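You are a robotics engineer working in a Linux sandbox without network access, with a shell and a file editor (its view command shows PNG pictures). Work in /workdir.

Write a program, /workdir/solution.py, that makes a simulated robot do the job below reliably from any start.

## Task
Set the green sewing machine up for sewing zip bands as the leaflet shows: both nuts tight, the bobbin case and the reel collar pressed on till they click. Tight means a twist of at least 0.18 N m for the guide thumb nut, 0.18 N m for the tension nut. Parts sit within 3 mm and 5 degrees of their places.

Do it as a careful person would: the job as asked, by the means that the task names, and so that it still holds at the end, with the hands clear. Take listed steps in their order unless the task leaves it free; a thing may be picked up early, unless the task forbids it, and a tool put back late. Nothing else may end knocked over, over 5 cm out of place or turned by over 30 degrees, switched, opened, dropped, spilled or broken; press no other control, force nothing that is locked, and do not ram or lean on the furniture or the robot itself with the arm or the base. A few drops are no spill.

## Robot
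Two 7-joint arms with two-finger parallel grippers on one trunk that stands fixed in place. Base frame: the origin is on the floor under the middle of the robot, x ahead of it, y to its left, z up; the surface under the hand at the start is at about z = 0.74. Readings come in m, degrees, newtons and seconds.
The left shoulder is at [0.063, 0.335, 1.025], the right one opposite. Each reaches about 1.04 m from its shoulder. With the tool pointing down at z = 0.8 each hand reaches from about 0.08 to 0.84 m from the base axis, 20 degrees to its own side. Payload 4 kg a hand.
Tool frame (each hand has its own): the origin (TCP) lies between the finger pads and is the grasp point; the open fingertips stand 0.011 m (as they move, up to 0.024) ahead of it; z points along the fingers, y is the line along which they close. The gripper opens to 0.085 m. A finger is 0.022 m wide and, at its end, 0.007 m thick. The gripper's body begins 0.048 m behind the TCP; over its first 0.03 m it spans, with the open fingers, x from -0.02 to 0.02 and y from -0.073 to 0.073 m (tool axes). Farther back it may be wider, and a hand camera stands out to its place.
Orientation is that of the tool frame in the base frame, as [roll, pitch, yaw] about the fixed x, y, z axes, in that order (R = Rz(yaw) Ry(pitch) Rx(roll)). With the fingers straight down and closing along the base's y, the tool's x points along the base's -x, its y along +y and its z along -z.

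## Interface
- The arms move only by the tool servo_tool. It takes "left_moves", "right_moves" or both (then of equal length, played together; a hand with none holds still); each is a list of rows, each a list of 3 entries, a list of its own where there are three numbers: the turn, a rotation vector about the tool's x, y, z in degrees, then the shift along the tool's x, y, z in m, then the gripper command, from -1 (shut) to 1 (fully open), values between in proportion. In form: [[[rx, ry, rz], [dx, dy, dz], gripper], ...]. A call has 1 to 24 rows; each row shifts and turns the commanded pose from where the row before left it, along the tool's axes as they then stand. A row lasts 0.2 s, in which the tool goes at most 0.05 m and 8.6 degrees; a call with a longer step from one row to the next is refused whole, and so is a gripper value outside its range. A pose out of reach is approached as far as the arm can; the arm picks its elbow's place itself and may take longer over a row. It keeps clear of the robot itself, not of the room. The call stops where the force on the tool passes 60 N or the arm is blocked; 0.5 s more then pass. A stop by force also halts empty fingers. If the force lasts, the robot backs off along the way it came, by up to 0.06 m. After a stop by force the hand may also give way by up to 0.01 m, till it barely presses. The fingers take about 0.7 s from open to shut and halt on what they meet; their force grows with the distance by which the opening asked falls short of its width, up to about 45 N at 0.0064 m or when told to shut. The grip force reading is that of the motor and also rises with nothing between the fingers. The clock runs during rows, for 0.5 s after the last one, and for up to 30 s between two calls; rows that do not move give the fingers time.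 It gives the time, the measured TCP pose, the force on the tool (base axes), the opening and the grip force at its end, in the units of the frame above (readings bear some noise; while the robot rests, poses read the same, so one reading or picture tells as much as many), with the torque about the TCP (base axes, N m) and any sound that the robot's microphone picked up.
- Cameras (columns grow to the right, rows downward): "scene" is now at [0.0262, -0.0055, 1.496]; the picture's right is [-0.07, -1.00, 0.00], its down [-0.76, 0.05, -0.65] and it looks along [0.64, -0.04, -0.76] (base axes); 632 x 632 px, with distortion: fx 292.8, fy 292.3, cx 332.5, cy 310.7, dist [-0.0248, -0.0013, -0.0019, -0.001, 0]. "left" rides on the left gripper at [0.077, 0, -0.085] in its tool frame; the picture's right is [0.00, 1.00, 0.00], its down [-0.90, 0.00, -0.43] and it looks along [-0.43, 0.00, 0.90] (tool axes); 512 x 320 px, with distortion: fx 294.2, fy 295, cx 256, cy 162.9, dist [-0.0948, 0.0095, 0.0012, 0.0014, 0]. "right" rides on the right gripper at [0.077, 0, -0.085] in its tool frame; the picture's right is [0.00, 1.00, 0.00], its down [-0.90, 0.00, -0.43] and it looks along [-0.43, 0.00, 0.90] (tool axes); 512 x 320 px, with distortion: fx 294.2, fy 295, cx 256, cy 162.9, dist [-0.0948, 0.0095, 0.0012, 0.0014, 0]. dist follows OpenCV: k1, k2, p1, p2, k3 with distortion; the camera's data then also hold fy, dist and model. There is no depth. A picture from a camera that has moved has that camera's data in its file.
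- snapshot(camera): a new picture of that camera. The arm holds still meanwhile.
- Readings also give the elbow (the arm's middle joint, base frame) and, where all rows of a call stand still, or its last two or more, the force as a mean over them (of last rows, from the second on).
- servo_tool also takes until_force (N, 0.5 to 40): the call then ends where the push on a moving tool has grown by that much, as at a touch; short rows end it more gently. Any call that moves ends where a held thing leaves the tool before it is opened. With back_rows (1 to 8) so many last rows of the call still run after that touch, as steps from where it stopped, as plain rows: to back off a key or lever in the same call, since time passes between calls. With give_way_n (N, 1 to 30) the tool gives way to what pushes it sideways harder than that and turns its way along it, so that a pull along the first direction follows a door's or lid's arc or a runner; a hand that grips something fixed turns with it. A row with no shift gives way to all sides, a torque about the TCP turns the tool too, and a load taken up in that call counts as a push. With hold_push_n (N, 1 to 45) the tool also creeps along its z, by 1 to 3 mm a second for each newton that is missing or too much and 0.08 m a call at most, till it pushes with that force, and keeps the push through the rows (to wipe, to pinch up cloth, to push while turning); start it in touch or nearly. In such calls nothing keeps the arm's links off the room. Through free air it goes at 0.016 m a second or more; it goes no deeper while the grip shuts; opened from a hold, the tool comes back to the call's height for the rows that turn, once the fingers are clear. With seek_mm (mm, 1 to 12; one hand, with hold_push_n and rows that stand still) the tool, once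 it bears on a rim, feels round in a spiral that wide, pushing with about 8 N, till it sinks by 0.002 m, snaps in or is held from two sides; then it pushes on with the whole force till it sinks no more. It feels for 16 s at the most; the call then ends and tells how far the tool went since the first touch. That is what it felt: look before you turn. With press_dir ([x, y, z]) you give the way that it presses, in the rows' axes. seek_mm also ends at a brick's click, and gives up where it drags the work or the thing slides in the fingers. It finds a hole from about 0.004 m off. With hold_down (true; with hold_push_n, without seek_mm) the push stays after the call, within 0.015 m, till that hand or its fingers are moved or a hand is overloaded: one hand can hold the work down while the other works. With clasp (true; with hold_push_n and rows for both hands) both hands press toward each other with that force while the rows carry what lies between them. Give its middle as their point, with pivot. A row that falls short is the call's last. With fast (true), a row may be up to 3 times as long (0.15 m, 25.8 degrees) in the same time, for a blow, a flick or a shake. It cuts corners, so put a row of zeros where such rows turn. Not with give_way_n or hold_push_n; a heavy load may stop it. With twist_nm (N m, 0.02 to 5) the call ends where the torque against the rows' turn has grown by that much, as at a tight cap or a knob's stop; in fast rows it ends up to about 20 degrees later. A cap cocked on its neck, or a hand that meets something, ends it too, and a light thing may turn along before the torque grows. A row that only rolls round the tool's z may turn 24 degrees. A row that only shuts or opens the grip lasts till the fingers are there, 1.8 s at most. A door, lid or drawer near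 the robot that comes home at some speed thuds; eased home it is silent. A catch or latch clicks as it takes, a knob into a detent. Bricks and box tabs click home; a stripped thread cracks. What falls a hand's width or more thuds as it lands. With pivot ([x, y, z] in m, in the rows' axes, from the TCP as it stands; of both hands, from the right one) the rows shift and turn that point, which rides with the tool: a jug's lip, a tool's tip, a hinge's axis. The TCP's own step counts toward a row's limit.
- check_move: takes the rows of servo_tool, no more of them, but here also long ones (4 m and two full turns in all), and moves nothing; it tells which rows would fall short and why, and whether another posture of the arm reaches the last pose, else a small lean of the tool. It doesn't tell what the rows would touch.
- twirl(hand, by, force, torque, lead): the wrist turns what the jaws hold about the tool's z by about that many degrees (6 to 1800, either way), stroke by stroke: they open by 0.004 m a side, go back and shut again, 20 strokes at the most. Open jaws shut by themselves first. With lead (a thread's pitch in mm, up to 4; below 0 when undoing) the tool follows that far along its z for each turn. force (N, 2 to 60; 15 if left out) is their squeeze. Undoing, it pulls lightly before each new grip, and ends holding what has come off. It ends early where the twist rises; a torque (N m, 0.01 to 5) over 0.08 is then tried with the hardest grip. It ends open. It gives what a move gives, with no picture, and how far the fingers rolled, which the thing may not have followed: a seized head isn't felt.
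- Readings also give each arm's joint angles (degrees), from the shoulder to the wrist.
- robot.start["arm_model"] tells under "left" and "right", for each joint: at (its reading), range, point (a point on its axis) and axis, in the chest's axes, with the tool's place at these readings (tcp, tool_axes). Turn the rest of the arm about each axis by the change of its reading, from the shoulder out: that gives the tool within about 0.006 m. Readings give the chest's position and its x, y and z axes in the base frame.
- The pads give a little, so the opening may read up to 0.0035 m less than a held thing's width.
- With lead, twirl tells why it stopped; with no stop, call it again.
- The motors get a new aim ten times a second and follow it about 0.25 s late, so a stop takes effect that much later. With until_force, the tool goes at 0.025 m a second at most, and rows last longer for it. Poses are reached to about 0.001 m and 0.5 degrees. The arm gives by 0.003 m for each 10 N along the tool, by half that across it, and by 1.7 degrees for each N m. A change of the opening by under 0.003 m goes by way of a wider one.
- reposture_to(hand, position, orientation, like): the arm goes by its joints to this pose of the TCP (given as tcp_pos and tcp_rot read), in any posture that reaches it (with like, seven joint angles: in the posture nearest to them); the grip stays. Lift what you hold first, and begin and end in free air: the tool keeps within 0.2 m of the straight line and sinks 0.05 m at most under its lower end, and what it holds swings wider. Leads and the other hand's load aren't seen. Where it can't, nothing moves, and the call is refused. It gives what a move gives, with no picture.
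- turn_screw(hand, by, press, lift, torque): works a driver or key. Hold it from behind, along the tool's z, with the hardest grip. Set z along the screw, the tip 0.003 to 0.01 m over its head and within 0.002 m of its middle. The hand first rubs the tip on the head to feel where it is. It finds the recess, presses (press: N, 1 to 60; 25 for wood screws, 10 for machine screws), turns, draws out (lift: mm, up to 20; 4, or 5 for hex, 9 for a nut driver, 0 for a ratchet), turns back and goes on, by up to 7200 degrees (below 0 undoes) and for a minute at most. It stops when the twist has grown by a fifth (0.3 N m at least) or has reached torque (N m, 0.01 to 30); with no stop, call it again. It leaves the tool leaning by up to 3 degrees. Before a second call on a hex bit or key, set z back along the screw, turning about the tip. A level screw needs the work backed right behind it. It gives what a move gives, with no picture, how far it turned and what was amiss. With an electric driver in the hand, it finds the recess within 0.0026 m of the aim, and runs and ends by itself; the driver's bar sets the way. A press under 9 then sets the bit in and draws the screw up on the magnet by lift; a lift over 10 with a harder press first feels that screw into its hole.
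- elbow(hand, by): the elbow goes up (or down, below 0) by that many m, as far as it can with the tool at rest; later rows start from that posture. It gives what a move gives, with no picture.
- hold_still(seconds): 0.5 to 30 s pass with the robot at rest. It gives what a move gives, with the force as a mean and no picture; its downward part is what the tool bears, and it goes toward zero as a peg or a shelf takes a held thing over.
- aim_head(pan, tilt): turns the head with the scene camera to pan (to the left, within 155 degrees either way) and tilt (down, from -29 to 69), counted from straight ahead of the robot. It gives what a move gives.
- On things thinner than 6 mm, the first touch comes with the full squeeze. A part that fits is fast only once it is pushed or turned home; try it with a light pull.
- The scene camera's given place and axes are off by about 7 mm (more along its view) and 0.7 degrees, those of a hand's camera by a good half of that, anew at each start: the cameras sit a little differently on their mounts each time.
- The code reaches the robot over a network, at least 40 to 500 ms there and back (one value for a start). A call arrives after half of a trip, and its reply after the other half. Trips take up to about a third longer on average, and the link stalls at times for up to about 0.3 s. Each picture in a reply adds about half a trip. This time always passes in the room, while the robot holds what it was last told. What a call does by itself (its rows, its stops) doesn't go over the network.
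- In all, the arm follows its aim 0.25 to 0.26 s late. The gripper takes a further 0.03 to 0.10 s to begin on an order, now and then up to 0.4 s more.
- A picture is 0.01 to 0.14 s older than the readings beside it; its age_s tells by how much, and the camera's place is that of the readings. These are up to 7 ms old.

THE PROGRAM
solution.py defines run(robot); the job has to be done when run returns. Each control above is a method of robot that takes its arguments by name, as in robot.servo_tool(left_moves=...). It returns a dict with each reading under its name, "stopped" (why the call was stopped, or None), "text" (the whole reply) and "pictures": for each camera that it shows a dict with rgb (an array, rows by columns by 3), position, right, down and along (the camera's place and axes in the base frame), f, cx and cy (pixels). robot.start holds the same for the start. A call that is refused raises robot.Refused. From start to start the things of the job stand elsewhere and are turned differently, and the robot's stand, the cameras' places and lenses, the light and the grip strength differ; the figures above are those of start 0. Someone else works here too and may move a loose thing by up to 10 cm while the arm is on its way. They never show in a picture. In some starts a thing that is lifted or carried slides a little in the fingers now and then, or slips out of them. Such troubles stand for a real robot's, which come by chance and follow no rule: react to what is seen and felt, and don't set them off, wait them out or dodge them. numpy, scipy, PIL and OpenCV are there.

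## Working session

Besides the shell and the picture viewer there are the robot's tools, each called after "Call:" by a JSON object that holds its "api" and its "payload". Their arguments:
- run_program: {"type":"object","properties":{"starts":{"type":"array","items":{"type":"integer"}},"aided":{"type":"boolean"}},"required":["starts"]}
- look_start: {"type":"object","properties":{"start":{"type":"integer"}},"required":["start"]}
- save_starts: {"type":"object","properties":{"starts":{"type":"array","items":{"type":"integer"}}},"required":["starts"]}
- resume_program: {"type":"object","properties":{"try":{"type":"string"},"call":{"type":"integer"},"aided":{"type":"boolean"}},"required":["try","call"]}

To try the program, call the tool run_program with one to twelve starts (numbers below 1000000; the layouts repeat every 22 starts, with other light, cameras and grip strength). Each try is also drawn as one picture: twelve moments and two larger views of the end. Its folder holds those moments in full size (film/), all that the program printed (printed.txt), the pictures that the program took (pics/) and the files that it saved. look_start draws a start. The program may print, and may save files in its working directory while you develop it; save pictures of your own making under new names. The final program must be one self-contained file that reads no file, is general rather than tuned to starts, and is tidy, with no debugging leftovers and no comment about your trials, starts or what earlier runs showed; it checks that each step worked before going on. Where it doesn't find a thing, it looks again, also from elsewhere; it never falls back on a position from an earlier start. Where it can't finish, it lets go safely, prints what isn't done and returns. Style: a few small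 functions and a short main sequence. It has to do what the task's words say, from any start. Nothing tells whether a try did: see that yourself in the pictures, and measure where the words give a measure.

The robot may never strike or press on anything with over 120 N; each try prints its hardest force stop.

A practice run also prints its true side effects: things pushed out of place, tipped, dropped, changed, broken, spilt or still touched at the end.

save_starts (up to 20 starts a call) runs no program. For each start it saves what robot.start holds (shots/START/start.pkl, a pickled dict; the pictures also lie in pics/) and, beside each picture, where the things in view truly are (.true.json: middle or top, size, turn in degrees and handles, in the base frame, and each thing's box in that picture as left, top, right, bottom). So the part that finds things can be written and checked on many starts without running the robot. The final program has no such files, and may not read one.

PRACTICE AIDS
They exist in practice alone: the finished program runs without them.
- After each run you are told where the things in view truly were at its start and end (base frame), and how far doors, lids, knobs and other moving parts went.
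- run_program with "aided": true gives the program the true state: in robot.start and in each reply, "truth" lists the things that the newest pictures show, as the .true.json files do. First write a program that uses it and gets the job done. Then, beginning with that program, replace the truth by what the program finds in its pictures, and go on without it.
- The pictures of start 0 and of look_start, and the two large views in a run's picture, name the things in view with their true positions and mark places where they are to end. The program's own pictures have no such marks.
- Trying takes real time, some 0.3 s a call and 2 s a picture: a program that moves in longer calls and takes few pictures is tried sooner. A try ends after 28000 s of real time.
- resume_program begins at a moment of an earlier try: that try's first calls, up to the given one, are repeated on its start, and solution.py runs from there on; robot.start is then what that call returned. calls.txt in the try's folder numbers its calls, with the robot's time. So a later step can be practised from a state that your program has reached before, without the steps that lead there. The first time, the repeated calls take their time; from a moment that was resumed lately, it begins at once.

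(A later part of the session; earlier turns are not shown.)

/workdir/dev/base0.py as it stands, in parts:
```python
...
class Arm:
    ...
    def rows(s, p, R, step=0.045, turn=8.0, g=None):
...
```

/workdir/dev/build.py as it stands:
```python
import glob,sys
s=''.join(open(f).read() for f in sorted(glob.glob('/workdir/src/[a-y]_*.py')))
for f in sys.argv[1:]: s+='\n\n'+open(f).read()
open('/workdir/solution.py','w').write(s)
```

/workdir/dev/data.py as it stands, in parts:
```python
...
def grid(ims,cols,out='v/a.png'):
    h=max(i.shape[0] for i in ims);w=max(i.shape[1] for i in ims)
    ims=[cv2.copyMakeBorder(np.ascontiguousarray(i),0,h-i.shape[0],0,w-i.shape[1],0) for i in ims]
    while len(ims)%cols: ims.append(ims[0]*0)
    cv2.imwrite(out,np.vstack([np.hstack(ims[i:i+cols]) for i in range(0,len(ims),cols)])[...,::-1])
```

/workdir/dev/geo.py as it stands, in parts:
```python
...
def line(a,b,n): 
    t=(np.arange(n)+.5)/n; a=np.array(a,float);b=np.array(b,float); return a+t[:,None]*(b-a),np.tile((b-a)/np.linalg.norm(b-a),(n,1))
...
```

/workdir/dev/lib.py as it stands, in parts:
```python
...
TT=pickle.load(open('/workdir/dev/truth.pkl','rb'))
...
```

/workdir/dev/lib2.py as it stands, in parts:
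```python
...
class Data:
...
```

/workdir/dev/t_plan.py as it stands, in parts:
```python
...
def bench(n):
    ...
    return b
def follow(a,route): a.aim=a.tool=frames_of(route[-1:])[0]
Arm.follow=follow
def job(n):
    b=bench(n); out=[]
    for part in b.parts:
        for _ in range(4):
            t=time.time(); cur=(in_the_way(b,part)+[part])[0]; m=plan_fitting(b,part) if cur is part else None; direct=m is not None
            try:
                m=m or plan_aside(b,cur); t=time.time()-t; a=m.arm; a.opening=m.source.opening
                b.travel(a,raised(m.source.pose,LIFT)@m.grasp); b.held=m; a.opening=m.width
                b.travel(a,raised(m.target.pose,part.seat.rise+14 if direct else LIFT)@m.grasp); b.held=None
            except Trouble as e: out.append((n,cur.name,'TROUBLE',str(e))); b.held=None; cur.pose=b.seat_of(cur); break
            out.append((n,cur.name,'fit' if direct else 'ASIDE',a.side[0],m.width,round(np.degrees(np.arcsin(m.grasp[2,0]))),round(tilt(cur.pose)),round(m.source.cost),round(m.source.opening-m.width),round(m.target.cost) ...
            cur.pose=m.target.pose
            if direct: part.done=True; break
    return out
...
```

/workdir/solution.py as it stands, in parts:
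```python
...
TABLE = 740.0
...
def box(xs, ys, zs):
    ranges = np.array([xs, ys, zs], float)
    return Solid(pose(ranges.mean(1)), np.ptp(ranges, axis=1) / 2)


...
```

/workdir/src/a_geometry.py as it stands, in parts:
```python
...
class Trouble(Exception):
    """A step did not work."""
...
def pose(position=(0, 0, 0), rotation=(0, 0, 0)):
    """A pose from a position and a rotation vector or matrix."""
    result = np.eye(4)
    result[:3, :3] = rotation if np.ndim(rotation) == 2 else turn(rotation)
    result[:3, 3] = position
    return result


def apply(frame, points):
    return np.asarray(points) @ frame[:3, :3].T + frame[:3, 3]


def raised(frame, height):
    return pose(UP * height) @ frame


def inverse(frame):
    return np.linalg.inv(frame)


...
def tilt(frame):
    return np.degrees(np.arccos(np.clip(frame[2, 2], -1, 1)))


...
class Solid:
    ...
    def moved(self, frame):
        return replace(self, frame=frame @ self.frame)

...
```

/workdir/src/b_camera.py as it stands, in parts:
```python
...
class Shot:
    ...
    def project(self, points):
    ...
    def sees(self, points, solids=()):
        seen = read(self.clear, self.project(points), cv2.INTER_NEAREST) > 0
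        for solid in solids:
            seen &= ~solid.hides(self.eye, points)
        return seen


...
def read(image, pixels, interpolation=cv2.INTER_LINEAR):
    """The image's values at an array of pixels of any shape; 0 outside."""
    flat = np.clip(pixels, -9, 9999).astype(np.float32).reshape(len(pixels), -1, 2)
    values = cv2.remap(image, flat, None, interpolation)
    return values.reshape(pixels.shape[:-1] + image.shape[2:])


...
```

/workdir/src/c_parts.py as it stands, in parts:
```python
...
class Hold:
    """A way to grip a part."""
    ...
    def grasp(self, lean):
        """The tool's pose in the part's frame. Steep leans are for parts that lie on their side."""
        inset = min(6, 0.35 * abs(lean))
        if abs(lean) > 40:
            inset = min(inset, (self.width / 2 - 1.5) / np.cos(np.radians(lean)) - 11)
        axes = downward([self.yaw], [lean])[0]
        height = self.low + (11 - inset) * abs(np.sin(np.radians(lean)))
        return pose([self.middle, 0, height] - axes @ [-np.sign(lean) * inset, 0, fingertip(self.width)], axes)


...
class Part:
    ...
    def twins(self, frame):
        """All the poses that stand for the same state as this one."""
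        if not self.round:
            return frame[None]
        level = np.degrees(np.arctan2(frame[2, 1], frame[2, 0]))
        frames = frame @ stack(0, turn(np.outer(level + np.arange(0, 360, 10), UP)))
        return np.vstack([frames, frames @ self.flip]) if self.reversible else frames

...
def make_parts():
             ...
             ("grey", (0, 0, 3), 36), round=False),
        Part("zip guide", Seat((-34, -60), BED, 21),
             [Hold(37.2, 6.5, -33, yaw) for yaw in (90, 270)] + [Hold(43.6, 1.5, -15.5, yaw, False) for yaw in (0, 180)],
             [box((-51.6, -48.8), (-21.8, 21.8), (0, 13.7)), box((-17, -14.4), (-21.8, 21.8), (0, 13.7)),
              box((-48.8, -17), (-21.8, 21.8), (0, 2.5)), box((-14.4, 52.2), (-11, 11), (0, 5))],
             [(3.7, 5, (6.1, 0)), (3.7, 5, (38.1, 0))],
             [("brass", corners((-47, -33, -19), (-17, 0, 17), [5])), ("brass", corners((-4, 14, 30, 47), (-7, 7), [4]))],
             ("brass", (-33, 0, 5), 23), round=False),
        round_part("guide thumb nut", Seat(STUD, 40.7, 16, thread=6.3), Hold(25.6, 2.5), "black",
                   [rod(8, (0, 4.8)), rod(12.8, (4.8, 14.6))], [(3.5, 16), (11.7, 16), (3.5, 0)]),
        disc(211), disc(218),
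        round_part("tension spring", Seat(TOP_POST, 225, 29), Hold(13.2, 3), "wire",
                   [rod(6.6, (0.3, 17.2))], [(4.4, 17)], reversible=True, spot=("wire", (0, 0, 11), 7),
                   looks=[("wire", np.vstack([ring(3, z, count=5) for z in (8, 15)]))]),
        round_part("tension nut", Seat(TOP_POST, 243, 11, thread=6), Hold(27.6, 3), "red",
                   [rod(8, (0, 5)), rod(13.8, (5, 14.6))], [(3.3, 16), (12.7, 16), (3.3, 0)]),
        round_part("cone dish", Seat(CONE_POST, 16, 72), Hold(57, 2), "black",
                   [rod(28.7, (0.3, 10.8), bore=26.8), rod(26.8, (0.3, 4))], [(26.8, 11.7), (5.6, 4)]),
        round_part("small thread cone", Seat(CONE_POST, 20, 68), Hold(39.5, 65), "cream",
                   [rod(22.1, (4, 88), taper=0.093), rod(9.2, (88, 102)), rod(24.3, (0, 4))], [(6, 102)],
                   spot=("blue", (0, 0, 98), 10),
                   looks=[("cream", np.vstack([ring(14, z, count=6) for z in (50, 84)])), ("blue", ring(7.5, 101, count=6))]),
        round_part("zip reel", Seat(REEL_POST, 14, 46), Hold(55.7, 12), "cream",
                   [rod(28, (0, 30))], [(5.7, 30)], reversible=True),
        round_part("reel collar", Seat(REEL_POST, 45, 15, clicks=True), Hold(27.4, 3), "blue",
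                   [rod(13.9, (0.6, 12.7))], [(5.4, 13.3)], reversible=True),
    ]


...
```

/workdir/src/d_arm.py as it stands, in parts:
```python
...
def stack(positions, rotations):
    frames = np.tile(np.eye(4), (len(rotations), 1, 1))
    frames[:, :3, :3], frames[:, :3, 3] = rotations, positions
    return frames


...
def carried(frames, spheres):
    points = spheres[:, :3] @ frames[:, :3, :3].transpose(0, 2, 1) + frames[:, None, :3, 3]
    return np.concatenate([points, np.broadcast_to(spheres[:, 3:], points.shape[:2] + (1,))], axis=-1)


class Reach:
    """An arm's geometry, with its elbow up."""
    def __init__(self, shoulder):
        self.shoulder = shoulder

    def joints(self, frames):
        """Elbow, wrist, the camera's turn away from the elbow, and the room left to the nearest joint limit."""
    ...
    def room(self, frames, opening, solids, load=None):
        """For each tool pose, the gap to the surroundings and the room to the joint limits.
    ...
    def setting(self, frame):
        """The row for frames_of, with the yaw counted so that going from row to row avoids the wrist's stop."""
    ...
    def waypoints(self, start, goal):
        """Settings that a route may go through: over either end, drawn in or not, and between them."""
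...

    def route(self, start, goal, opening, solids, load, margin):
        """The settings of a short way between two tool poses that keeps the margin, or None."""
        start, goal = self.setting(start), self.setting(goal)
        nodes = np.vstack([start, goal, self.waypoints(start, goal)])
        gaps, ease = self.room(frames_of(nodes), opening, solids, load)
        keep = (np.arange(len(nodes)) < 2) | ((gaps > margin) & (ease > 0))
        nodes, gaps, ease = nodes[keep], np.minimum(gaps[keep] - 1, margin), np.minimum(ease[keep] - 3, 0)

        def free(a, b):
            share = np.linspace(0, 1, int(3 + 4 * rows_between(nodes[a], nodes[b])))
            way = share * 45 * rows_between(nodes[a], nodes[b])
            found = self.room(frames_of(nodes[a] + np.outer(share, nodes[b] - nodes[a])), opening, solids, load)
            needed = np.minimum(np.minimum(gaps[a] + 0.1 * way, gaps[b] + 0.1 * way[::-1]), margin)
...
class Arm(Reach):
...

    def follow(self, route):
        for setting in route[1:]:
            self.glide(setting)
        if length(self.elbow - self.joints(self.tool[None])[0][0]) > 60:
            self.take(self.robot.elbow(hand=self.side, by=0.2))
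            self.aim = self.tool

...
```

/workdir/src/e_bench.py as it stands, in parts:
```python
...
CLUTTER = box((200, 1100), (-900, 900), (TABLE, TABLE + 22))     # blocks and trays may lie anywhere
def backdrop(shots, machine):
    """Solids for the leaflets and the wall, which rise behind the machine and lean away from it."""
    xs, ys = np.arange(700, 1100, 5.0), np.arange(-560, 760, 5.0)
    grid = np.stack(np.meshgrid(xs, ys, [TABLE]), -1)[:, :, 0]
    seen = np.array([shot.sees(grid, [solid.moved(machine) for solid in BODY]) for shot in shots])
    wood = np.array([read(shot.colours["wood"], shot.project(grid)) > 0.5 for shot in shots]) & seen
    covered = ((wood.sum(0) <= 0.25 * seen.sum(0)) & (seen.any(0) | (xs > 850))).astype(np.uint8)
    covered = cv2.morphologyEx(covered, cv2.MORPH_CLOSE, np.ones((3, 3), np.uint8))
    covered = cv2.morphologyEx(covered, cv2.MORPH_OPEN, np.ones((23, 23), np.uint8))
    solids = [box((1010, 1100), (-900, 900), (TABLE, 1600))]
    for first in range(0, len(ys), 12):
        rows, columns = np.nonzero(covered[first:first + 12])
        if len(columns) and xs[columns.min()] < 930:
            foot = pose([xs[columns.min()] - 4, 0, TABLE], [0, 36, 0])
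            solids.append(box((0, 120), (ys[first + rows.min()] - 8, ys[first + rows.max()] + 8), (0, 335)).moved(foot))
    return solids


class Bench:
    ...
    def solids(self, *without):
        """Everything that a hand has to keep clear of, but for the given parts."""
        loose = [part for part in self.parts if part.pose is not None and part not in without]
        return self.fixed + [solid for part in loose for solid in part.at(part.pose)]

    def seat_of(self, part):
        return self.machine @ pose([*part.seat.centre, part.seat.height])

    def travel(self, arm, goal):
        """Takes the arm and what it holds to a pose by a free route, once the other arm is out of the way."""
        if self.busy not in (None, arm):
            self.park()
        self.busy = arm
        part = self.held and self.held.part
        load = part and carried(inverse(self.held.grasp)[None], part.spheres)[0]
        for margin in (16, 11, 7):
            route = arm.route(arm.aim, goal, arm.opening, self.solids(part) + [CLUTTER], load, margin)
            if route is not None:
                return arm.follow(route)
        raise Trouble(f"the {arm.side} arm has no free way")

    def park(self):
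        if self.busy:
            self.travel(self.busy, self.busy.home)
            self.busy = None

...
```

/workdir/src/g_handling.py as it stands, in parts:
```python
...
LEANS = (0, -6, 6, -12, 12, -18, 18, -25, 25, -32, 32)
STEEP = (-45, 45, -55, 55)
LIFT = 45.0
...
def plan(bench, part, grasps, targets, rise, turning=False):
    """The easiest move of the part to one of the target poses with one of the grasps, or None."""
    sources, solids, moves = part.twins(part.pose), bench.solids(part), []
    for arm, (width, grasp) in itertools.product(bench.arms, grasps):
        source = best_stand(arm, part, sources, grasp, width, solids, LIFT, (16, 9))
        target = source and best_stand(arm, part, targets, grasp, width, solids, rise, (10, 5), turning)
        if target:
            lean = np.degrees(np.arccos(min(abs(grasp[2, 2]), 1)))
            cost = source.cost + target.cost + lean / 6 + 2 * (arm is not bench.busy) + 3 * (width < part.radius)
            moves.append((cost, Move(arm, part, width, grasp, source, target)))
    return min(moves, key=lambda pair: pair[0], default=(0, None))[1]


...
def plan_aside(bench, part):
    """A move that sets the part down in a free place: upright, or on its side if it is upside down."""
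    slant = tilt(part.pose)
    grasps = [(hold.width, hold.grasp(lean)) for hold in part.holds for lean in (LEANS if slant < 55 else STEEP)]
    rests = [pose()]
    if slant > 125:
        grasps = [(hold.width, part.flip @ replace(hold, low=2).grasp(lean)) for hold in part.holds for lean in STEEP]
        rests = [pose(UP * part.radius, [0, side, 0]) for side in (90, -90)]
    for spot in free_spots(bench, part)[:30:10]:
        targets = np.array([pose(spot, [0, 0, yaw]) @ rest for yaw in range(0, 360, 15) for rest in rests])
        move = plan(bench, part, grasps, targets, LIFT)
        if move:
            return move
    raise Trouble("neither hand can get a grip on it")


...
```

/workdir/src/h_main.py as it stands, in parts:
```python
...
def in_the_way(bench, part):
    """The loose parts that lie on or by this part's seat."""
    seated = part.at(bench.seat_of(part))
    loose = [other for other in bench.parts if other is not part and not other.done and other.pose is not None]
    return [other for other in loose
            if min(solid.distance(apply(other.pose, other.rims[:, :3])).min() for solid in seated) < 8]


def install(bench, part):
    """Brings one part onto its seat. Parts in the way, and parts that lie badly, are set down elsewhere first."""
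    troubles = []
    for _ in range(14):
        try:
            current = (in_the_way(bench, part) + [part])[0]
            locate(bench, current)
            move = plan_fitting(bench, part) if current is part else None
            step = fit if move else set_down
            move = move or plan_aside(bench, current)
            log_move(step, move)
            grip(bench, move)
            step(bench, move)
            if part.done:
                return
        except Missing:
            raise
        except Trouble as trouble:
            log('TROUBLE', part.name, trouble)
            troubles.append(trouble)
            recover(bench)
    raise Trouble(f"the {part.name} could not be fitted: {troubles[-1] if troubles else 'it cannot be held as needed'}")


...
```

```bash
cd /workdir; python - <<'E'
s=open('src/c_parts.py').read()
s=s.replace('''        inset = min(6, 0.35 * abs(lean))
        if abs(lean) > 40:
            inset = min(inset, (self.width / 2 - 1.5) / np.cos(np.radians(lean)) - 11)
''','''        inset, low = min(6, 0.35 * abs(lean)), self.low
        if abs(lean) > 40:
            inset, low = min(inset, (self.width / 2 - 1.5) / np.cos(np.radians(lean)) - 11), max(low - 7, 2)
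''').replace('height = self.low + (11','height = low + (11')
s=s.replace('Hold(25.6, 2.5)','Hold(25.6, 5.5)').replace('Hold(27.6, 3)','Hold(27.6, 5.5)').replace('Hold(13.2, 3)','Hold(13.2, 6)').replace('Hold(27.4, 3)','Hold(27.4, 5.5)')
open('src/c_parts.py','w').write(s)
s=open('src/g_handling.py').read()
s=s.replace("(LEANS if slant < 55 else STEEP)","STEEP + LEANS * (slant < 55)")
s=s.replace("slant = tilt(part.pose)","slant = float(tilt(part.pose))")
open('src/g_handling.py','w').write(s)
E
cat > dev/t0.py <<'E'
from t_plan import *
for n,k in ((3,4),(18,10)):
    b=bench(n); part=b.parts[k]
    for p in b.parts[:k]: p.pose=b.seat_of(p)
    sol=b.solids(part); T=part.twins(part.pose); a=b.arms[1]; h=part.holds[0]
    for lean in (25,32):
        tools=T@h.grasp(lean); g,e=a.room(tools,h.width+9,sol); i=np.argmax(np.minimum(g,e)); print(n,lean,g[i],e[i],a.setting(tools[i]),[(j,round(a.room(tools[i:i+1],h.width+9,[s])[0][0])) for j,s in enumerate(sol) if a.room(tools[i:i+1],h.width+9,[s])[0][0]<5], a.joints(tools[i:i+1])[:2])
_r=Reach.route
def route(s,start,goal,opening,solids,load,m):
    t=time.time(); r=_r(s,start,goal,opening,solids,load,m)
    if r is None or time.time()-t>1: print(s.side,m,r is not None,'%.1f'%(time.time()-t),s.setting(start),s.setting(goal),opening,s.room(np.array([start,goal]),opening,solids,load),load is not None)
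    return r
Reach.route=route
for n in (20,3,11,19,18):
  for r in job(n):
    if r[2]!='fit': print(r)
E
OMP_NUM_THREADS=1 timeout 500 python dev/t0.py
```

```text
3 25 0.8620412460678821 25.066786527418053 [ 870.4 -233.8  771.8  191.    24.5    4.8] [(56, 3), (57, 1)] (array([[ 452.8, -291.2, 1170.1]]), array([[ 742. , -258.8, 1052.3]]))
3 32 -8.918908474839064 14.344513080304182 [ 870.2 -238.8  771.5  231.    20.1   24.9] [(56, -9), (57, 1)] (array([[ 467.8, -353.1, 1128.3]]), array([[ 767. , -366.3, 1034. ]]))
18 25 1.4384041875314537 1.9200171401573698 [ 855.5 -239.2  830.   232.    15.4   19.7] [(27, 1)] (array([[ 463. , -339.1, 1146.6]]), array([[ 774.9, -342.3, 1110.5]]))
18 32 2.4295570760966356 25.02538301413972 [ 853.8 -241.4  829.9  232.    19.7   25.2] [(27, 2)] (array([[ 451.3, -355.1, 1178.9]]), array([[ 752.8, -370.7, 1092.4]]))
right 16 False 1.0 [ 554.4 -241.9  826.7  203.   -29.5  -12.5] [520.   87.  842.4 360.   32.   -0. ] 37.2 (array([ 4.3, 16.8]), array([ 9.8, 17.5])) True
right 11 False 0.9 [ 554.4 -241.9  826.7  203.   -29.5  -12.5] [520.   87.  842.4 360.   32.   -0. ] 37.2 (array([ 4.3, 16.8]), array([ 9.8, 17.5])) True
right 7 False 1.0 [ 554.4 -241.9  826.7  203.   -29.5  -12.5] [520.   87.  842.4 360.   32.   -0. ] 37.2 (array([ 4.3, 16.8]), array([ 9.8, 17.5])) True
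right 16 False 0.6 [ 554.4 -241.9  826.7  203.   -29.5  -12.5] [522.8  87.  852.5 360.   25.   -0. ] 53.2 (array([ 4.3, 25. ]), array([ 9.8, 21.7])) False
right 11 False 0.6 [ 554.4 -241.9  826.7  203.   -29.5  -12.5] [522.8  87.  852.5 360.   25.   -0. ] 53.2 (array([ 4.3, 25. ]), array([ 9.8, 21.7])) False
right 7 False 0.6 [ 554.4 -241.9  826.7  203.   -29.5  -12.5] [522.8  87.  852.5 360.   25.   -0. ] 53.2 (array([ 4.3, 25. ]), array([ 9.8, 21.7])) False
left 16 True 3.7 [700.1  47.  821.6 170.8  -1.3  -4.2] [403.2   3.2 816.6  45.  -17.7 -17.7] 27.4 (array([15.8, 23.6]), array([14.9, 30.8])) True
(20, 'zip guide', 'TROUBLE', 'the right arm has no free way')
(20, 'zip guide', 'TROUBLE', 'the right arm has no free way')
(20, 'reel collar', 'ASIDE', 'l', 27.4, 25, 26, 2, 16, 0, 10, 45, 0, 0.2)
right 16 True 5.5 [522.6 -12.9 842.5 360.   25.    0. ] [ 867.2 -247.   809.7  241.    26.7   48.1] 41.6 (array([20.7, 10.5]), array([10.1, 23.9])) False
right 16 True 4.5 [ 867.2 -247.   809.7  241.    26.7   48.1] [392.   -6.1 809.7 120.   27.5 -47.6] 25.6 (array([15.9, 23. ]), array([23.9,  9.5])) True
(3, 'zip guide', 'ASIDE', 'r', 43.6, 6, 0, 0, 16, 1, 10, 90, 0, 0.4)
(3, 'guide thumb nut', 'ASIDE', 'r', 25.6, 55, 0, 5, 16, 4, 10, 120, 0, 0.2)
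(3, 'reel collar', 'TROUBLE', 'neither hand can get a grip on it')
right 16 True 2.1 [ 788.8 -191.3  816.1  179.    12.    -0.2] [331.1  24.  816.1 120.    6.  -10.4] 37.2 (array([23., 23.]), array([35.5, 28.4])) True
right 16 True 9.2 [572.8  87.3 842.5 360.   25.    0. ] [ 819.6 -248.2  816.6  328.    15.3   -9.5] 41.6 (array([20.7, 25. ]), array([22.8, 24.4])) False
right 16 True 3.8 [ 819.6 -248.2  816.6  328.    15.3   -9.5] [575.4  15.9 842.3 373.9  17.5   4.3] 25.6 (array([23. , 14.7]), array([24.4, 11. ])) True
right 16 True 4.5 [809.8 -14.9 819.6 219.   19.4  15.7] [600.6 239.7 848.6 243.9  11.   22.4] 55.7 (array([23., 25.]), array([27.6, 30.2])) True
(11, 'bay cover plate', 'ASIDE', 'l', 35.4, -6, 0, 0, 16, 0, 10, 105, 0, 2.0)
(11, 'zip guide', 'ASIDE', 'r', 37.2, 12, 0, 0, 16, 0, 10, 120, 0, 0.5)
(11, 'tension nut', 'ASIDE', 'l', 27.6, -18, 24, 1, 16, 0, 10, 45, 0, 0.3)
(11, 'reel collar', 'ASIDE', 'r', 27.4, 6, 35, 1, 16, 0, 10, 105, 0, 0.5)
right 16 True 4.4 [522.7  87.4 842.5 360.   25.    0. ] [ 645.6 -208.6  826.1  140.    -9.2    7.7] 41.6 (array([20.7, 17.5]), array([20.7, 33.2])) False
right 16 True 2.8 [ 645.6 -208.6  826.1  140.    -9.2    7.7] [526.   16.3 841.8 370.3  11.8   2.1] 25.6 (array([16.9, 14.7]), array([33.2, 14. ])) True
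(19, 'zip guide', 'ASIDE', 'r', 37.2, 18, 0, 0, 16, 0, 10, 315, 0, 0.5)
(19, 'tension nut', 'ASIDE', 'r', 27.6, -45, 89, 0, 16, 0, 10, 360, 0, 0.1)
right 16 True 2.2 [520.  -62.8 842.4 360.   32.    0. ] [ 823.1 -438.2  816.1   16.    11.5    3.3] 41.6 (array([25., 25.]), array([4. , 4.2])) False
right 16 True 1.4 [ 823.1 -438.2  816.1   16.    11.5    3.3] [ 526.1 -133.8  841.8  358.9   12.    -0.2] 25.6 (array([23. , 14.7]), array([ 4.2, 13.9])) True
right 16 True 2.6 [ 850.9 -249.3  864.9   62.    25.8   48.6] [365.    0.  864.9 360.   55.    0. ] 39.5 (array([ 2., 23.]), array([35.8, 36.1])) True
(18, 'small thread cone', 'ASIDE', 'r', 39.5, -55, 0, 1, 16, 0, 10, 360, 0, 0.3)
```

```bash
cd /workdir; cat > dev/t0.py <<'E'
from lib2 import *
ims=[]
for n in range(22):
    D=Data(n); B=backdrop(D.survey,D.m); L=[t for t in TT[n] if t['name']=='leaflet'][0]
    print(n,'leaflet x0 %.0f y %.0f..%.0f yaw %d'%(L['centre'][0]*1e3-96,L['centre'][1]*1e3-210,L['centre'][1]*1e3+210,L['yaw']),[tuple(apply(s.frame,-s.half*[1,1,1])[:2].round().astype(int).tolist()) for s in B[1:]])
    if n in (18,3,13,4):
        xs,ys=np.arange(1100,600,-2.),np.arange(760,-600,-2.); G=np.stack(np.meshgrid(xs,ys,[TABLE],indexing='ij'),-1)[:,:,0]
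        A=np.array([np.where(s.sees(G,D.body)[...,None],read(s.rgb,s.project(G)),np.nan) for s in D.survey]); im=np.nan_to_num(np.nanmedian(A,0)).astype('u1')
        for s in B[1:]:
            a,b=apply(s.frame,-s.half),apply(s.frame,s.half*[-1,1,-1]); cv2.line(im,(int((760-a[1])/2),int((1100-a[0])/2)),(int((760-b[1])/2),int((1100-b[0])/2)),(255,0,0),1)
        ims.append(im)
grid(ims,2)
E
OMP_NUM_THREADS=1 timeout 500 python dev/t0.py 2>/dev/null
```

```text
0 leaflet x0 789 y -8..412 yaw -86 [(801, -28), (796, 32), (791, 92), (786, 152), (786, 212), (781, 272), (781, 332), (781, 392), (841, 632), (841, 692)]
1 leaflet x0 831 y 128..548 yaw -92 [(826, 92), (826, 152), (826, 212), (826, 272), (831, 332), (831, 392), (836, 452), (836, 512), (901, 572)]
2 leaflet x0 823 y 209..629 yaw -86 [(836, 167), (831, 212), (826, 272), (826, 332), (821, 392), (816, 452), (816, 512), (816, 572), (826, 632), (901, 692)]
3 leaflet x0 799 y 39..459 yaw -90 [(801, 32), (801, 92), (801, 152), (801, 212), (796, 272), (796, 332), (796, 392), (796, 452), (846, 632), (846, 692)]
4 leaflet x0 846 y 0..420 yaw -92 [(841, -28), (841, 32), (841, 92), (846, 152), (846, 212), (846, 272), (851, 332), (851, 392)]
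5 leaflet x0 799 y 152..572 yaw -89 [(806, 92), (801, 152), (801, 212), (801, 272), (801, 332), (796, 392), (796, 452), (796, 512), (816, 572), (906, 632)]
6 leaflet x0 790 y -8..412 yaw -86 [(801, -28), (796, 32), (791, 92), (791, 152), (786, 212), (781, 272), (781, 332), (781, 392)]
7 leaflet x0 795 y 71..491 yaw -90 [(796, 32), (796, 92), (796, 152), (796, 212), (796, 272), (796, 332), (796, 392), (796, 452), (886, 512), (841, 632), (841, 692)]
8 leaflet x0 793 y 73..493 yaw -91 [(791, 32), (791, 92), (791, 152), (791, 212), (791, 272), (796, 332), (796, 392), (796, 452), (881, 512), (841, 632), (841, 692)]
9 leaflet x0 799 y 152..572 yaw -90 [(801, 92), (801, 152), (801, 212), (801, 272), (801, 332), (796, 392), (796, 452), (796, 512), (816, 572), (906, 632)]
10 leaflet x0 793 y 41..461 yaw -90 [(796, 32), (796, 92), (791, 152), (791, 212), (791, 272), (791, 332), (791, 392), (791, 452), (841, 632), (841, 692)]
11 leaflet x0 778 y 188..608 yaw -89 [(781, 182), (781, 212), (781, 272), (781, 332), (776, 392), (776, 452), (776, 512), (776, 572), (826, 632)]
12 leaflet x0 795 y 140..560 yaw -90 [(796, 92), (796, 152), (796, 212), (796, 272), (796, 332), (796, 392), (796, 452), (796, 512), (826, 572)]
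13 leaflet x0 782 y 109..529 yaw -90 [(781, 92), (781, 152), (781, 212), (781, 272), (781, 332), (781, 392), (781, 452), (781, 512), (841, 632), (841, 692)]
14 leaflet x0 792 y 170..590 yaw -91 [(791, 152), (791, 212), (791, 272), (791, 332), (791, 392), (791, 452), (796, 512), (796, 572), (866, 632)]
15 leaflet x0 773 y 195..615 yaw -92 [(771, 152), (771, 212), (771, 272), (771, 332), (771, 392), (776, 452), (776, 512), (776, 572), (826, 632), (881, 692)]
16 leaflet x0 742 y 44..464 yaw -92 [(736, 32), (736, 92), (736, 152), (741, 212), (741, 272), (746, 332), (746, 392), (751, 452), (841, 632), (841, 692)]
17 leaflet x0 791 y 141..561 yaw -93 [(786, 92), (786, 152), (786, 212), (786, 272), (791, 332), (791, 392), (796, 452), (801, 512), (821, 572)]
18 leaflet x0 756 y -149..271 yaw -84 [(776, -208), (771, -148), (766, -88), (761, -28), (751, 32), (746, 92), (746, 152), (746, 212), (821, 272), (851, 572), (851, 632), (851, 692)]
19 leaflet x0 795 y 140..560 yaw -90 [(796, 92), (796, 152), (796, 212), (796, 272), (796, 332), (796, 392), (796, 452), (796, 512), (826, 572)]
20 leaflet x0 737 y 190..610 yaw -92 [(731, 152), (731, 212), (731, 272), (736, 332), (736, 392), (741, 452), (741, 512), (746, 572), (801, 632), (861, 692)]
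21 leaflet x0 750 y 86..506 yaw -88 [(756, 32), (756, 92), (751, 152), (751, 212), (746, 272), (746, 332), (746, 392), (746, 452), (921, 512), (921, 572)]
```

View /workdir/v/a.png

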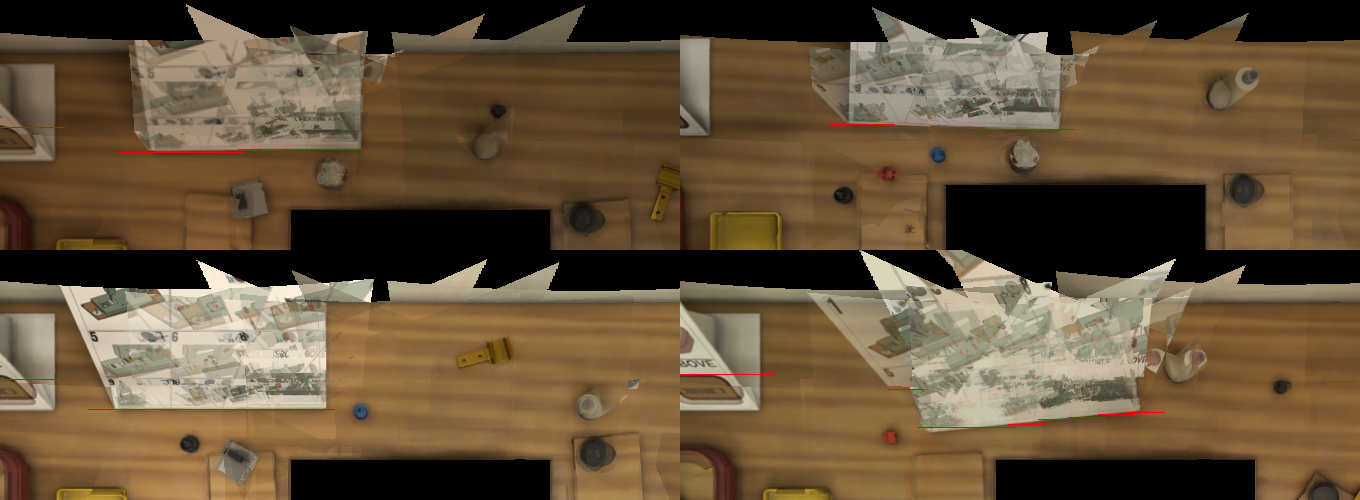

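```bash
cd /workdir; python - <<'E'
s=open('src/e_bench.py').read()
s=s.replace('''        if len(columns) and xs[columns.min()] < 930:
            foot = pose([xs[columns.min()] - 4, 0, TABLE], [0, 36, 0])
            solids.append(box((0, 120), (ys[first + rows.min()] - 8, ys[first + rows.max()] + 8), (0, 335)).moved(foot))
''','''        if len(columns) and xs[columns.min()] < 930:
            span = ys[first + rows[columns < columns.min() + 12]]
            foot = pose([xs[columns.min()] - 4, 0, TABLE], [0, 36, 0])
            solids.append(box((0, 120), (span.min() - 10, span.max() + 10), (0, 335)).moved(foot))
''')
a=s.index('    def travel('); b=s.index('    def park(')
s=s[:a]+'''    def way(self, arm, start, goal, opening, move):
        """A free route between two tool poses, with the part of a move in the hand if there is one; or None."""
        part = move and move.part
        load = move and carried(inverse(move.grasp)[None], part.spheres)[0]
        for margin, scatter in ((16, 0), (11, 0), (7, 200)):
            route = arm.route(start, goal, opening, self.solids(part) + [CLUTTER], load, margin, scatter)
            if route is not None:
                return route
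        return None

    def travel(self, arm, goal):
        """Takes the arm and what it holds to a pose, once the other arm is out of the way."""
        if self.busy not in (None, arm):
            self.park()
        self.busy = arm
        route = self.way(arm, arm.aim, goal, arm.opening, self.held)
        if route is None:
            raise Trouble(f"the {arm.side} arm has no free way")
        arm.follow(route)

'''+s[b:]
open('src/e_bench.py','w').write(s)
s=open('src/d_arm.py').read()
s=s.replace('''        self.shoulder = shoulder
''','''        self.shoulder = shoulder
        self.trail = np.zeros((0, 6))       # the settings of its latest routes
''')
s=s.replace('''load, margin):
        """The settings of a short way between two tool poses that keeps the margin, or None."""
''','''load, margin, scatter):
        """The settings of a short way between two tool poses that keeps the margin, or None.
        So many waypoints as scatter says are added by chance."""
''')
s=s.replace('''        nodes = np.vstack([start, goal, self.waypoints(start, goal)])
''','''        nodes = np.vstack([start, goal, self.waypoints(start, goal), self.trail])
        chance = np.random.default_rng(len(self.trail))
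        nodes = np.vstack([nodes, chance.choice(nodes, scatter) + chance.normal(0, [30, 30, 30, 25, 12, 12], (scatter, 6))])
''')
s=s.replace('''    def follow(self, route):
''','''    def follow(self, route):
        self.trail = np.vstack([self.trail, route])[-12:]
''')
open('src/d_arm.py','w').write(s)
s=open('src/g_handling.py').read()
s=s.replace('''    return min(moves, key=lambda pair: pair[0], default=(0, None))[1]
''','''    for _, move in sorted(moves, key=lambda pair: pair[0])[:4]:
        start, goal = raised(move.source.pose, LIFT) @ move.grasp, raised(move.target.pose, rise) @ move.grasp
        if bench.way(move.arm, start, goal, move.width, move) is not None:
            return move
    return None
''')
s=s.replace('''        if move:
            return move
    raise Trouble("neither hand can get a grip on it")
''','''        if move:
            return move
    return None
''')
open('src/g_handling.py','w').write(s)
s=open('src/h_main.py').read()
s=s.replace('.min() for solid in seated) < 8]','.min() for solid in seated) < 22]')
s=s.replace('''            move = move or plan_aside(bench, current)
''','''            move = move or plan_aside(bench, current)
            if not move:
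                raise Trouble("neither hand can get a grip on it")
''')
open('src/h_main.py','w').write(s)
s=open('dev/t_plan.py').read()
s=s.replace("m=m or plan_aside(b,cur); t=","m=m or plan_aside(b,cur)\n                if not m: raise Trouble('no grip')\n                t=")
s=s.replace("def follow(a,route): a.aim","def follow(a,route): a.trail=np.vstack([a.trail,route])[-12:]; a.aim")
open('dev/t_plan.py','w').write(s)
E
export OMP_NUM_THREADS=1; time timeout 570 python dev/t_plan.py 3 18 20 11 19 2 | cut -c1-250
```

```text
bobbin case
    3r-25/0,2 18r-25/0,2 20l-25/0,3 11l-25/0,3 19l-25/0,2 2l-12/1,5 t 1.1 small spare 0 0
large bobbin
    3l-18/0,0 18r-18/0,0 20l-18/0,0 11l-18/0,0 19l-18/0,0 2l-18/0,0 t 0.6 small spare 0 0
bay cover plate
    3l-12/0,0 18l-32/0,0 20l-12/0,0 11l-32/4,0 19l-12/0,0 2l-12/4,0 t 0.9 small spare 0 0
      (11, 'bay cover plate', 'ASIDE', 'l', 35.4, -6, 0, 0, 16, 0, 10, 105, 0, 1.8)
      (2, 'bay cover plate', 'ASIDE', 'l', 35.4, -6, 0, 0, 16, 0, 10, 180, 0, 1.4)
zip guide
    3r-25/0,5 18r-32/0,6 20r-32/12,1 11r-25/1,1 19r-25/0,1 2r-32/2,1 t 4.0 small spare 0 0
      (3, 'zip guide', 'ASIDE', 'r', 43.6, 6, 0, 0, 16, 1, 10, 90, 0, 0.6)
      (11, 'zip guide', 'ASIDE', 'r', 37.2, 12, 0, 0, 16, 0, 10, 120, 0, 2.2)
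      (19, 'zip guide', 'ASIDE', 'r', 37.2, 18, 0, 0, 16, 0, 10, 315, 0, 0.8)
      (2, 'zip guide', 'ASIDE', 'r', 37.2, -12, 0, 3, 16, 0, 10, 270, 0, 2.1)
guide thumb nut
    3l-18/0,15s60 18r-12/5,24s40 20r-18/0,18s60 11r-18/0,17s60 19r-12/0,19s50 2r-32/1,20s50 t 4.7 small spare 0 0
      (3, 'guide thumb nut', 'ASIDE', 'r', 25.6, 55, 0, 5, 16, 4, 10, 120, 0, 2.0)
tension disc
    3r+0/0,0 3r+0/0,0 18r+0/1,0 18r-6/0,0 20r+6/0,0 20r+6/0,0 11r+12/0,0 11r+12/0,0 19r+6/0,0 19r-6/0,0 2r+12/0,0 2r+12/0,0 t 0.9 small spare 0 0
tension spring
    3r-12/2,0 18r+0/0,1 20l+6/0,1 11r+32/7,0 19r+6/0,1 2l+12/0,0 t 1.3 small spare 0 0
tension nut
    3r+0/0,4s280 18l+25/0,8s110 20l+0/0,6s290 11l+12/0,8s110 19l+0/0,6s290 2l+18/0,7s130 t 1.0 small spare 0 0
      (11, 'tension nut', 'ASIDE', 'l', 27.6, -18, 24, 1, 16, 0, 10, 45, 0, 0.6)
      (19, 'tension nut', 'ASIDE', 'r', 27.6, -45, 89, 0, 16, 0, 10, 360, 0, 0.1)
cone dish
    3r-12/0,0 18r-12/0,0 20r-12/0,0 11r-12/0,0 19r-12/0,0 2r-12/0,0 t 0.5 small spare 0 0
small thread cone
    3r-18/0,0 18r+25/0,0 20r-12/0,0 11r-12/0,0 19r+25/0,0 2r-12/0,0 t 0.8 small spare 0 0
zip reel
    3l+6/0,0 18r+0/1,0 20l+0/0,0 11r+25/0,0 19l+0/0,0 2l+0/0,0 t 5.1 small spare 0 0
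reel collar
    3l+0/0,0 18l+0/0,0 20l+0/0,0 11l+0/0,0 19l-12/0,0 2l+18/0,0 t 1.0 small spare 0 0
      (3, 'reel collar', 'ASIDE', 'r', 27.4, 18, 0, 1, 16, 0, 10, 120, 0, 0.6)
      (20, 'reel collar', 'ASIDE', 'l', 27.4, 25, 26, 2, 16, 0, 10, 45, 0, 5.0)
      (11, 'reel collar', 'ASIDE', 'r', 27.4, 6, 35, 1, 16, 0, 10, 105, 0, 0.7)
real	1m51.419s
user	3m10.661s
sys	0m2.446s
```

```bash
cd /workdir; python dev/build.py dev/hooks.py && python -c "import ast;ast.parse(open('solution.py').read())" && wc solution.py
```

```text
 1649  9954 80804 solution.py
```

Call:
{"api": "run_program", "payload": {"starts": [0,7,21], "aided": true}}

```text
start 0: the program ran to its end; ended at 1635 s after 844 calls; force stops 0; side effects: none; picture: runs/031_start0/film.png
truly, at the start (base frame, m): large bobbin middle [0.466, 0.312, 0.761], turned -93.0 degrees; bay cover plate middle [0.629, 0.423, 0.747], turned -84.0 degrees; zip guide middle [0.826, -0.108, 0.747], turned -148.0 degrees; tension disc middle [0.512, -0.429, 0.759], turned -104.0 degrees; tension disc middle [0.496, -0.495, 0.759], turned -104.0 degrees; tension spring middle [0.524, 0.368, 0.749], turned 91.0 degrees; cone dish middle [0.647, -0.468, 0.761], turned -104.0 degrees; small thread cone middle [0.791, -0.473, 0.791], turned 84.0 degrees; zip reel middle [0.73, 0.063, 0.755], turned -177.0 degrees; bobbin case middle [0.472, 0.14, 0.746], turned -14.0 degrees; guide thumb nut middle [0.527, -0.29, 0.758], turned 103.0 degrees; tension nut middle [0.453, 0.086, 0.748], turned 75.0 degrees; reel collar middle [0.546, 0.22, 0.754], turned -20.0 degrees
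truly, at the end (base frame, m): bay cover plate middle [0.592, 0.049, 0.78], turned -90.0 degrees; zip guide middle [0.528, -0.046, 0.783], turned -90.0 degrees; tension disc middle [0.602, -0.085, 0.961], turned -39.0 degrees; cone dish middle [0.608, -0.301, 0.761], turned -59.0 degrees; small thread cone middle [0.607, -0.301, 0.811], turned 105.0 degrees; zip reel middle [0.551, 0.142, 0.769], turned -82.0 degrees; guide thumb nut middle [0.527, -0.084, 0.789], turned 17.0 degrees; tension nut middle [0.602, -0.085, 0.991], turned -159.0 degrees; reel collar middle [0.552, 0.142, 0.791], turned -56.0 degrees; scrap tray middle [0.567, 0.57, 0.752], turned -90.0 degrees; parts block middle [0.572, -0.48, 0.748], turned -104.0 degrees; brass thumb nut middle [0.587, 0.775, 0.86], turned -90.0 degrees

start 7: the program ran to its end; ended at 1720 s after 775 calls; force stops 0; side effects: none; picture: runs/031_start7/film.png
truly, at the start (base frame, m): large bobbin middle [0.554, 0.317, 0.761], turned -94.0 degrees; bay cover plate middle [0.73, 0.303, 0.755], turned -30.0 degrees; zip guide middle [0.512, -0.314, 0.757], turned 93.0 degrees; tension disc middle [0.501, -0.421, 0.759], turned -93.0 degrees; tension disc middle [0.497, -0.488, 0.759], turned -93.0 degrees; tension spring middle [0.485, 0.38, 0.749], turned -79.0 degrees; cone dish middle [0.64, -0.433, 0.761], turned -93.0 degrees; small thread cone middle [0.785, -0.316, 0.791], turned -132.0 degrees; zip reel middle [0.773, -0.061, 0.755], turned 144.0 degrees; bobbin case middle [0.739, 0.073, 0.746], turned -162.0 degrees; guide thumb nut middle [0.796, -0.475, 0.748], turned -170.0 degrees; tension nut middle [0.402, 0.243, 0.748], turned 133.0 degrees; reel collar middle [0.624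, 0.12, 0.756], turned 87.0 degrees; parts block middle [0.622, 0.279, 0.748], turned -94.0 degrees
truly, at the end (base frame, m): bay cover plate middle [0.592, 0.048, 0.78], turned -89.0 degrees; zip guide middle [0.526, -0.047, 0.783], turned -90.0 degrees; tension disc middle [0.601, -0.085, 0.954], turned 87.0 degrees; tension disc middle [0.602, -0.085, 0.961], turned -53.0 degrees; cone dish middle [0.606, -0.302, 0.761], turned -64.0 degrees; small thread cone middle [0.607, -0.303, 0.811], turned -116.0 degrees; zip reel middle [0.552, 0.142, 0.769], turned -106.0 degrees; guide thumb nut middle [0.527, -0.084, 0.789], turned -174.0 degrees; tension nut middle [0.602, -0.085, 0.991], turned -115.0 degrees; reel collar middle [0.552, 0.142, 0.791], turned 57.0 degrees; scrap tray middle [0.567, 0.57, 0.752], turned -90.0 degrees; brass thumb nut middle [0.587, 0.775, 0.86], turned -90.0 degrees; parts block middle [0.569, -0.459, 0.748], turned -93.0 degrees

start 21: the program ran to its end; ended at 1730 s after 814 calls; force stops 0; side effects: none; picture: runs/031_start21/film.png
truly, at the start (base frame, m): large bobbin middle [0.532, 0.407, 0.761], turned -88.0 degrees; bay cover plate middle [0.474, 0.323, 0.753], turned 116.0 degrees; zip guide middle [0.433, -0.365, 0.747], turned -9.0 degrees; tension disc middle [0.551, -0.306, 0.759], turned -85.0 degrees; tension disc middle [0.558, -0.374, 0.759], turned -85.0 degrees; tension spring middle [0.596, 0.145, 0.767], turned 40.0 degrees; cone dish middle [0.691, -0.298, 0.761], turned -85.0 degrees; bobbin case middle [0.483, 0.222, 0.753], turned -36.0 degrees; guide thumb nut middle [0.698, -0.467, 0.748], turned 137.0 degrees; tension nut middle [0.509, 0.468, 0.748], turned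 68.0 degrees; reel collar middle [0.705, 0.233, 0.746], turned -49.0 degrees
truly, at the end (base frame, m): bay cover plate middle [0.592, 0.148, 0.78], turned -90.0 degrees; zip guide middle [0.527, 0.053, 0.783], turned -89.0 degrees; tension disc middle [0.602, 0.014, 0.961], turned -131.0 degrees; tension disc middle [0.602, 0.014, 0.954], turned -127.0 degrees; tension spring middle [0.603, 0.015, 0.974], turned 90.0 degrees; cone dish middle [0.608, -0.202, 0.761], turned -50.0 degrees; small thread cone middle [0.607, -0.202, 0.811], turned 67.0 degrees; zip reel middle [0.552, 0.242, 0.769], turned 11.0 degrees; guide thumb nut middle [0.527, 0.016, 0.789], turned -55.0 degrees; tension nut middle [0.602, 0.015, 0.991], turned 79.0 degrees; reel collar middle [0.552, 0.242, 0.791], turned 16.0 degrees
```

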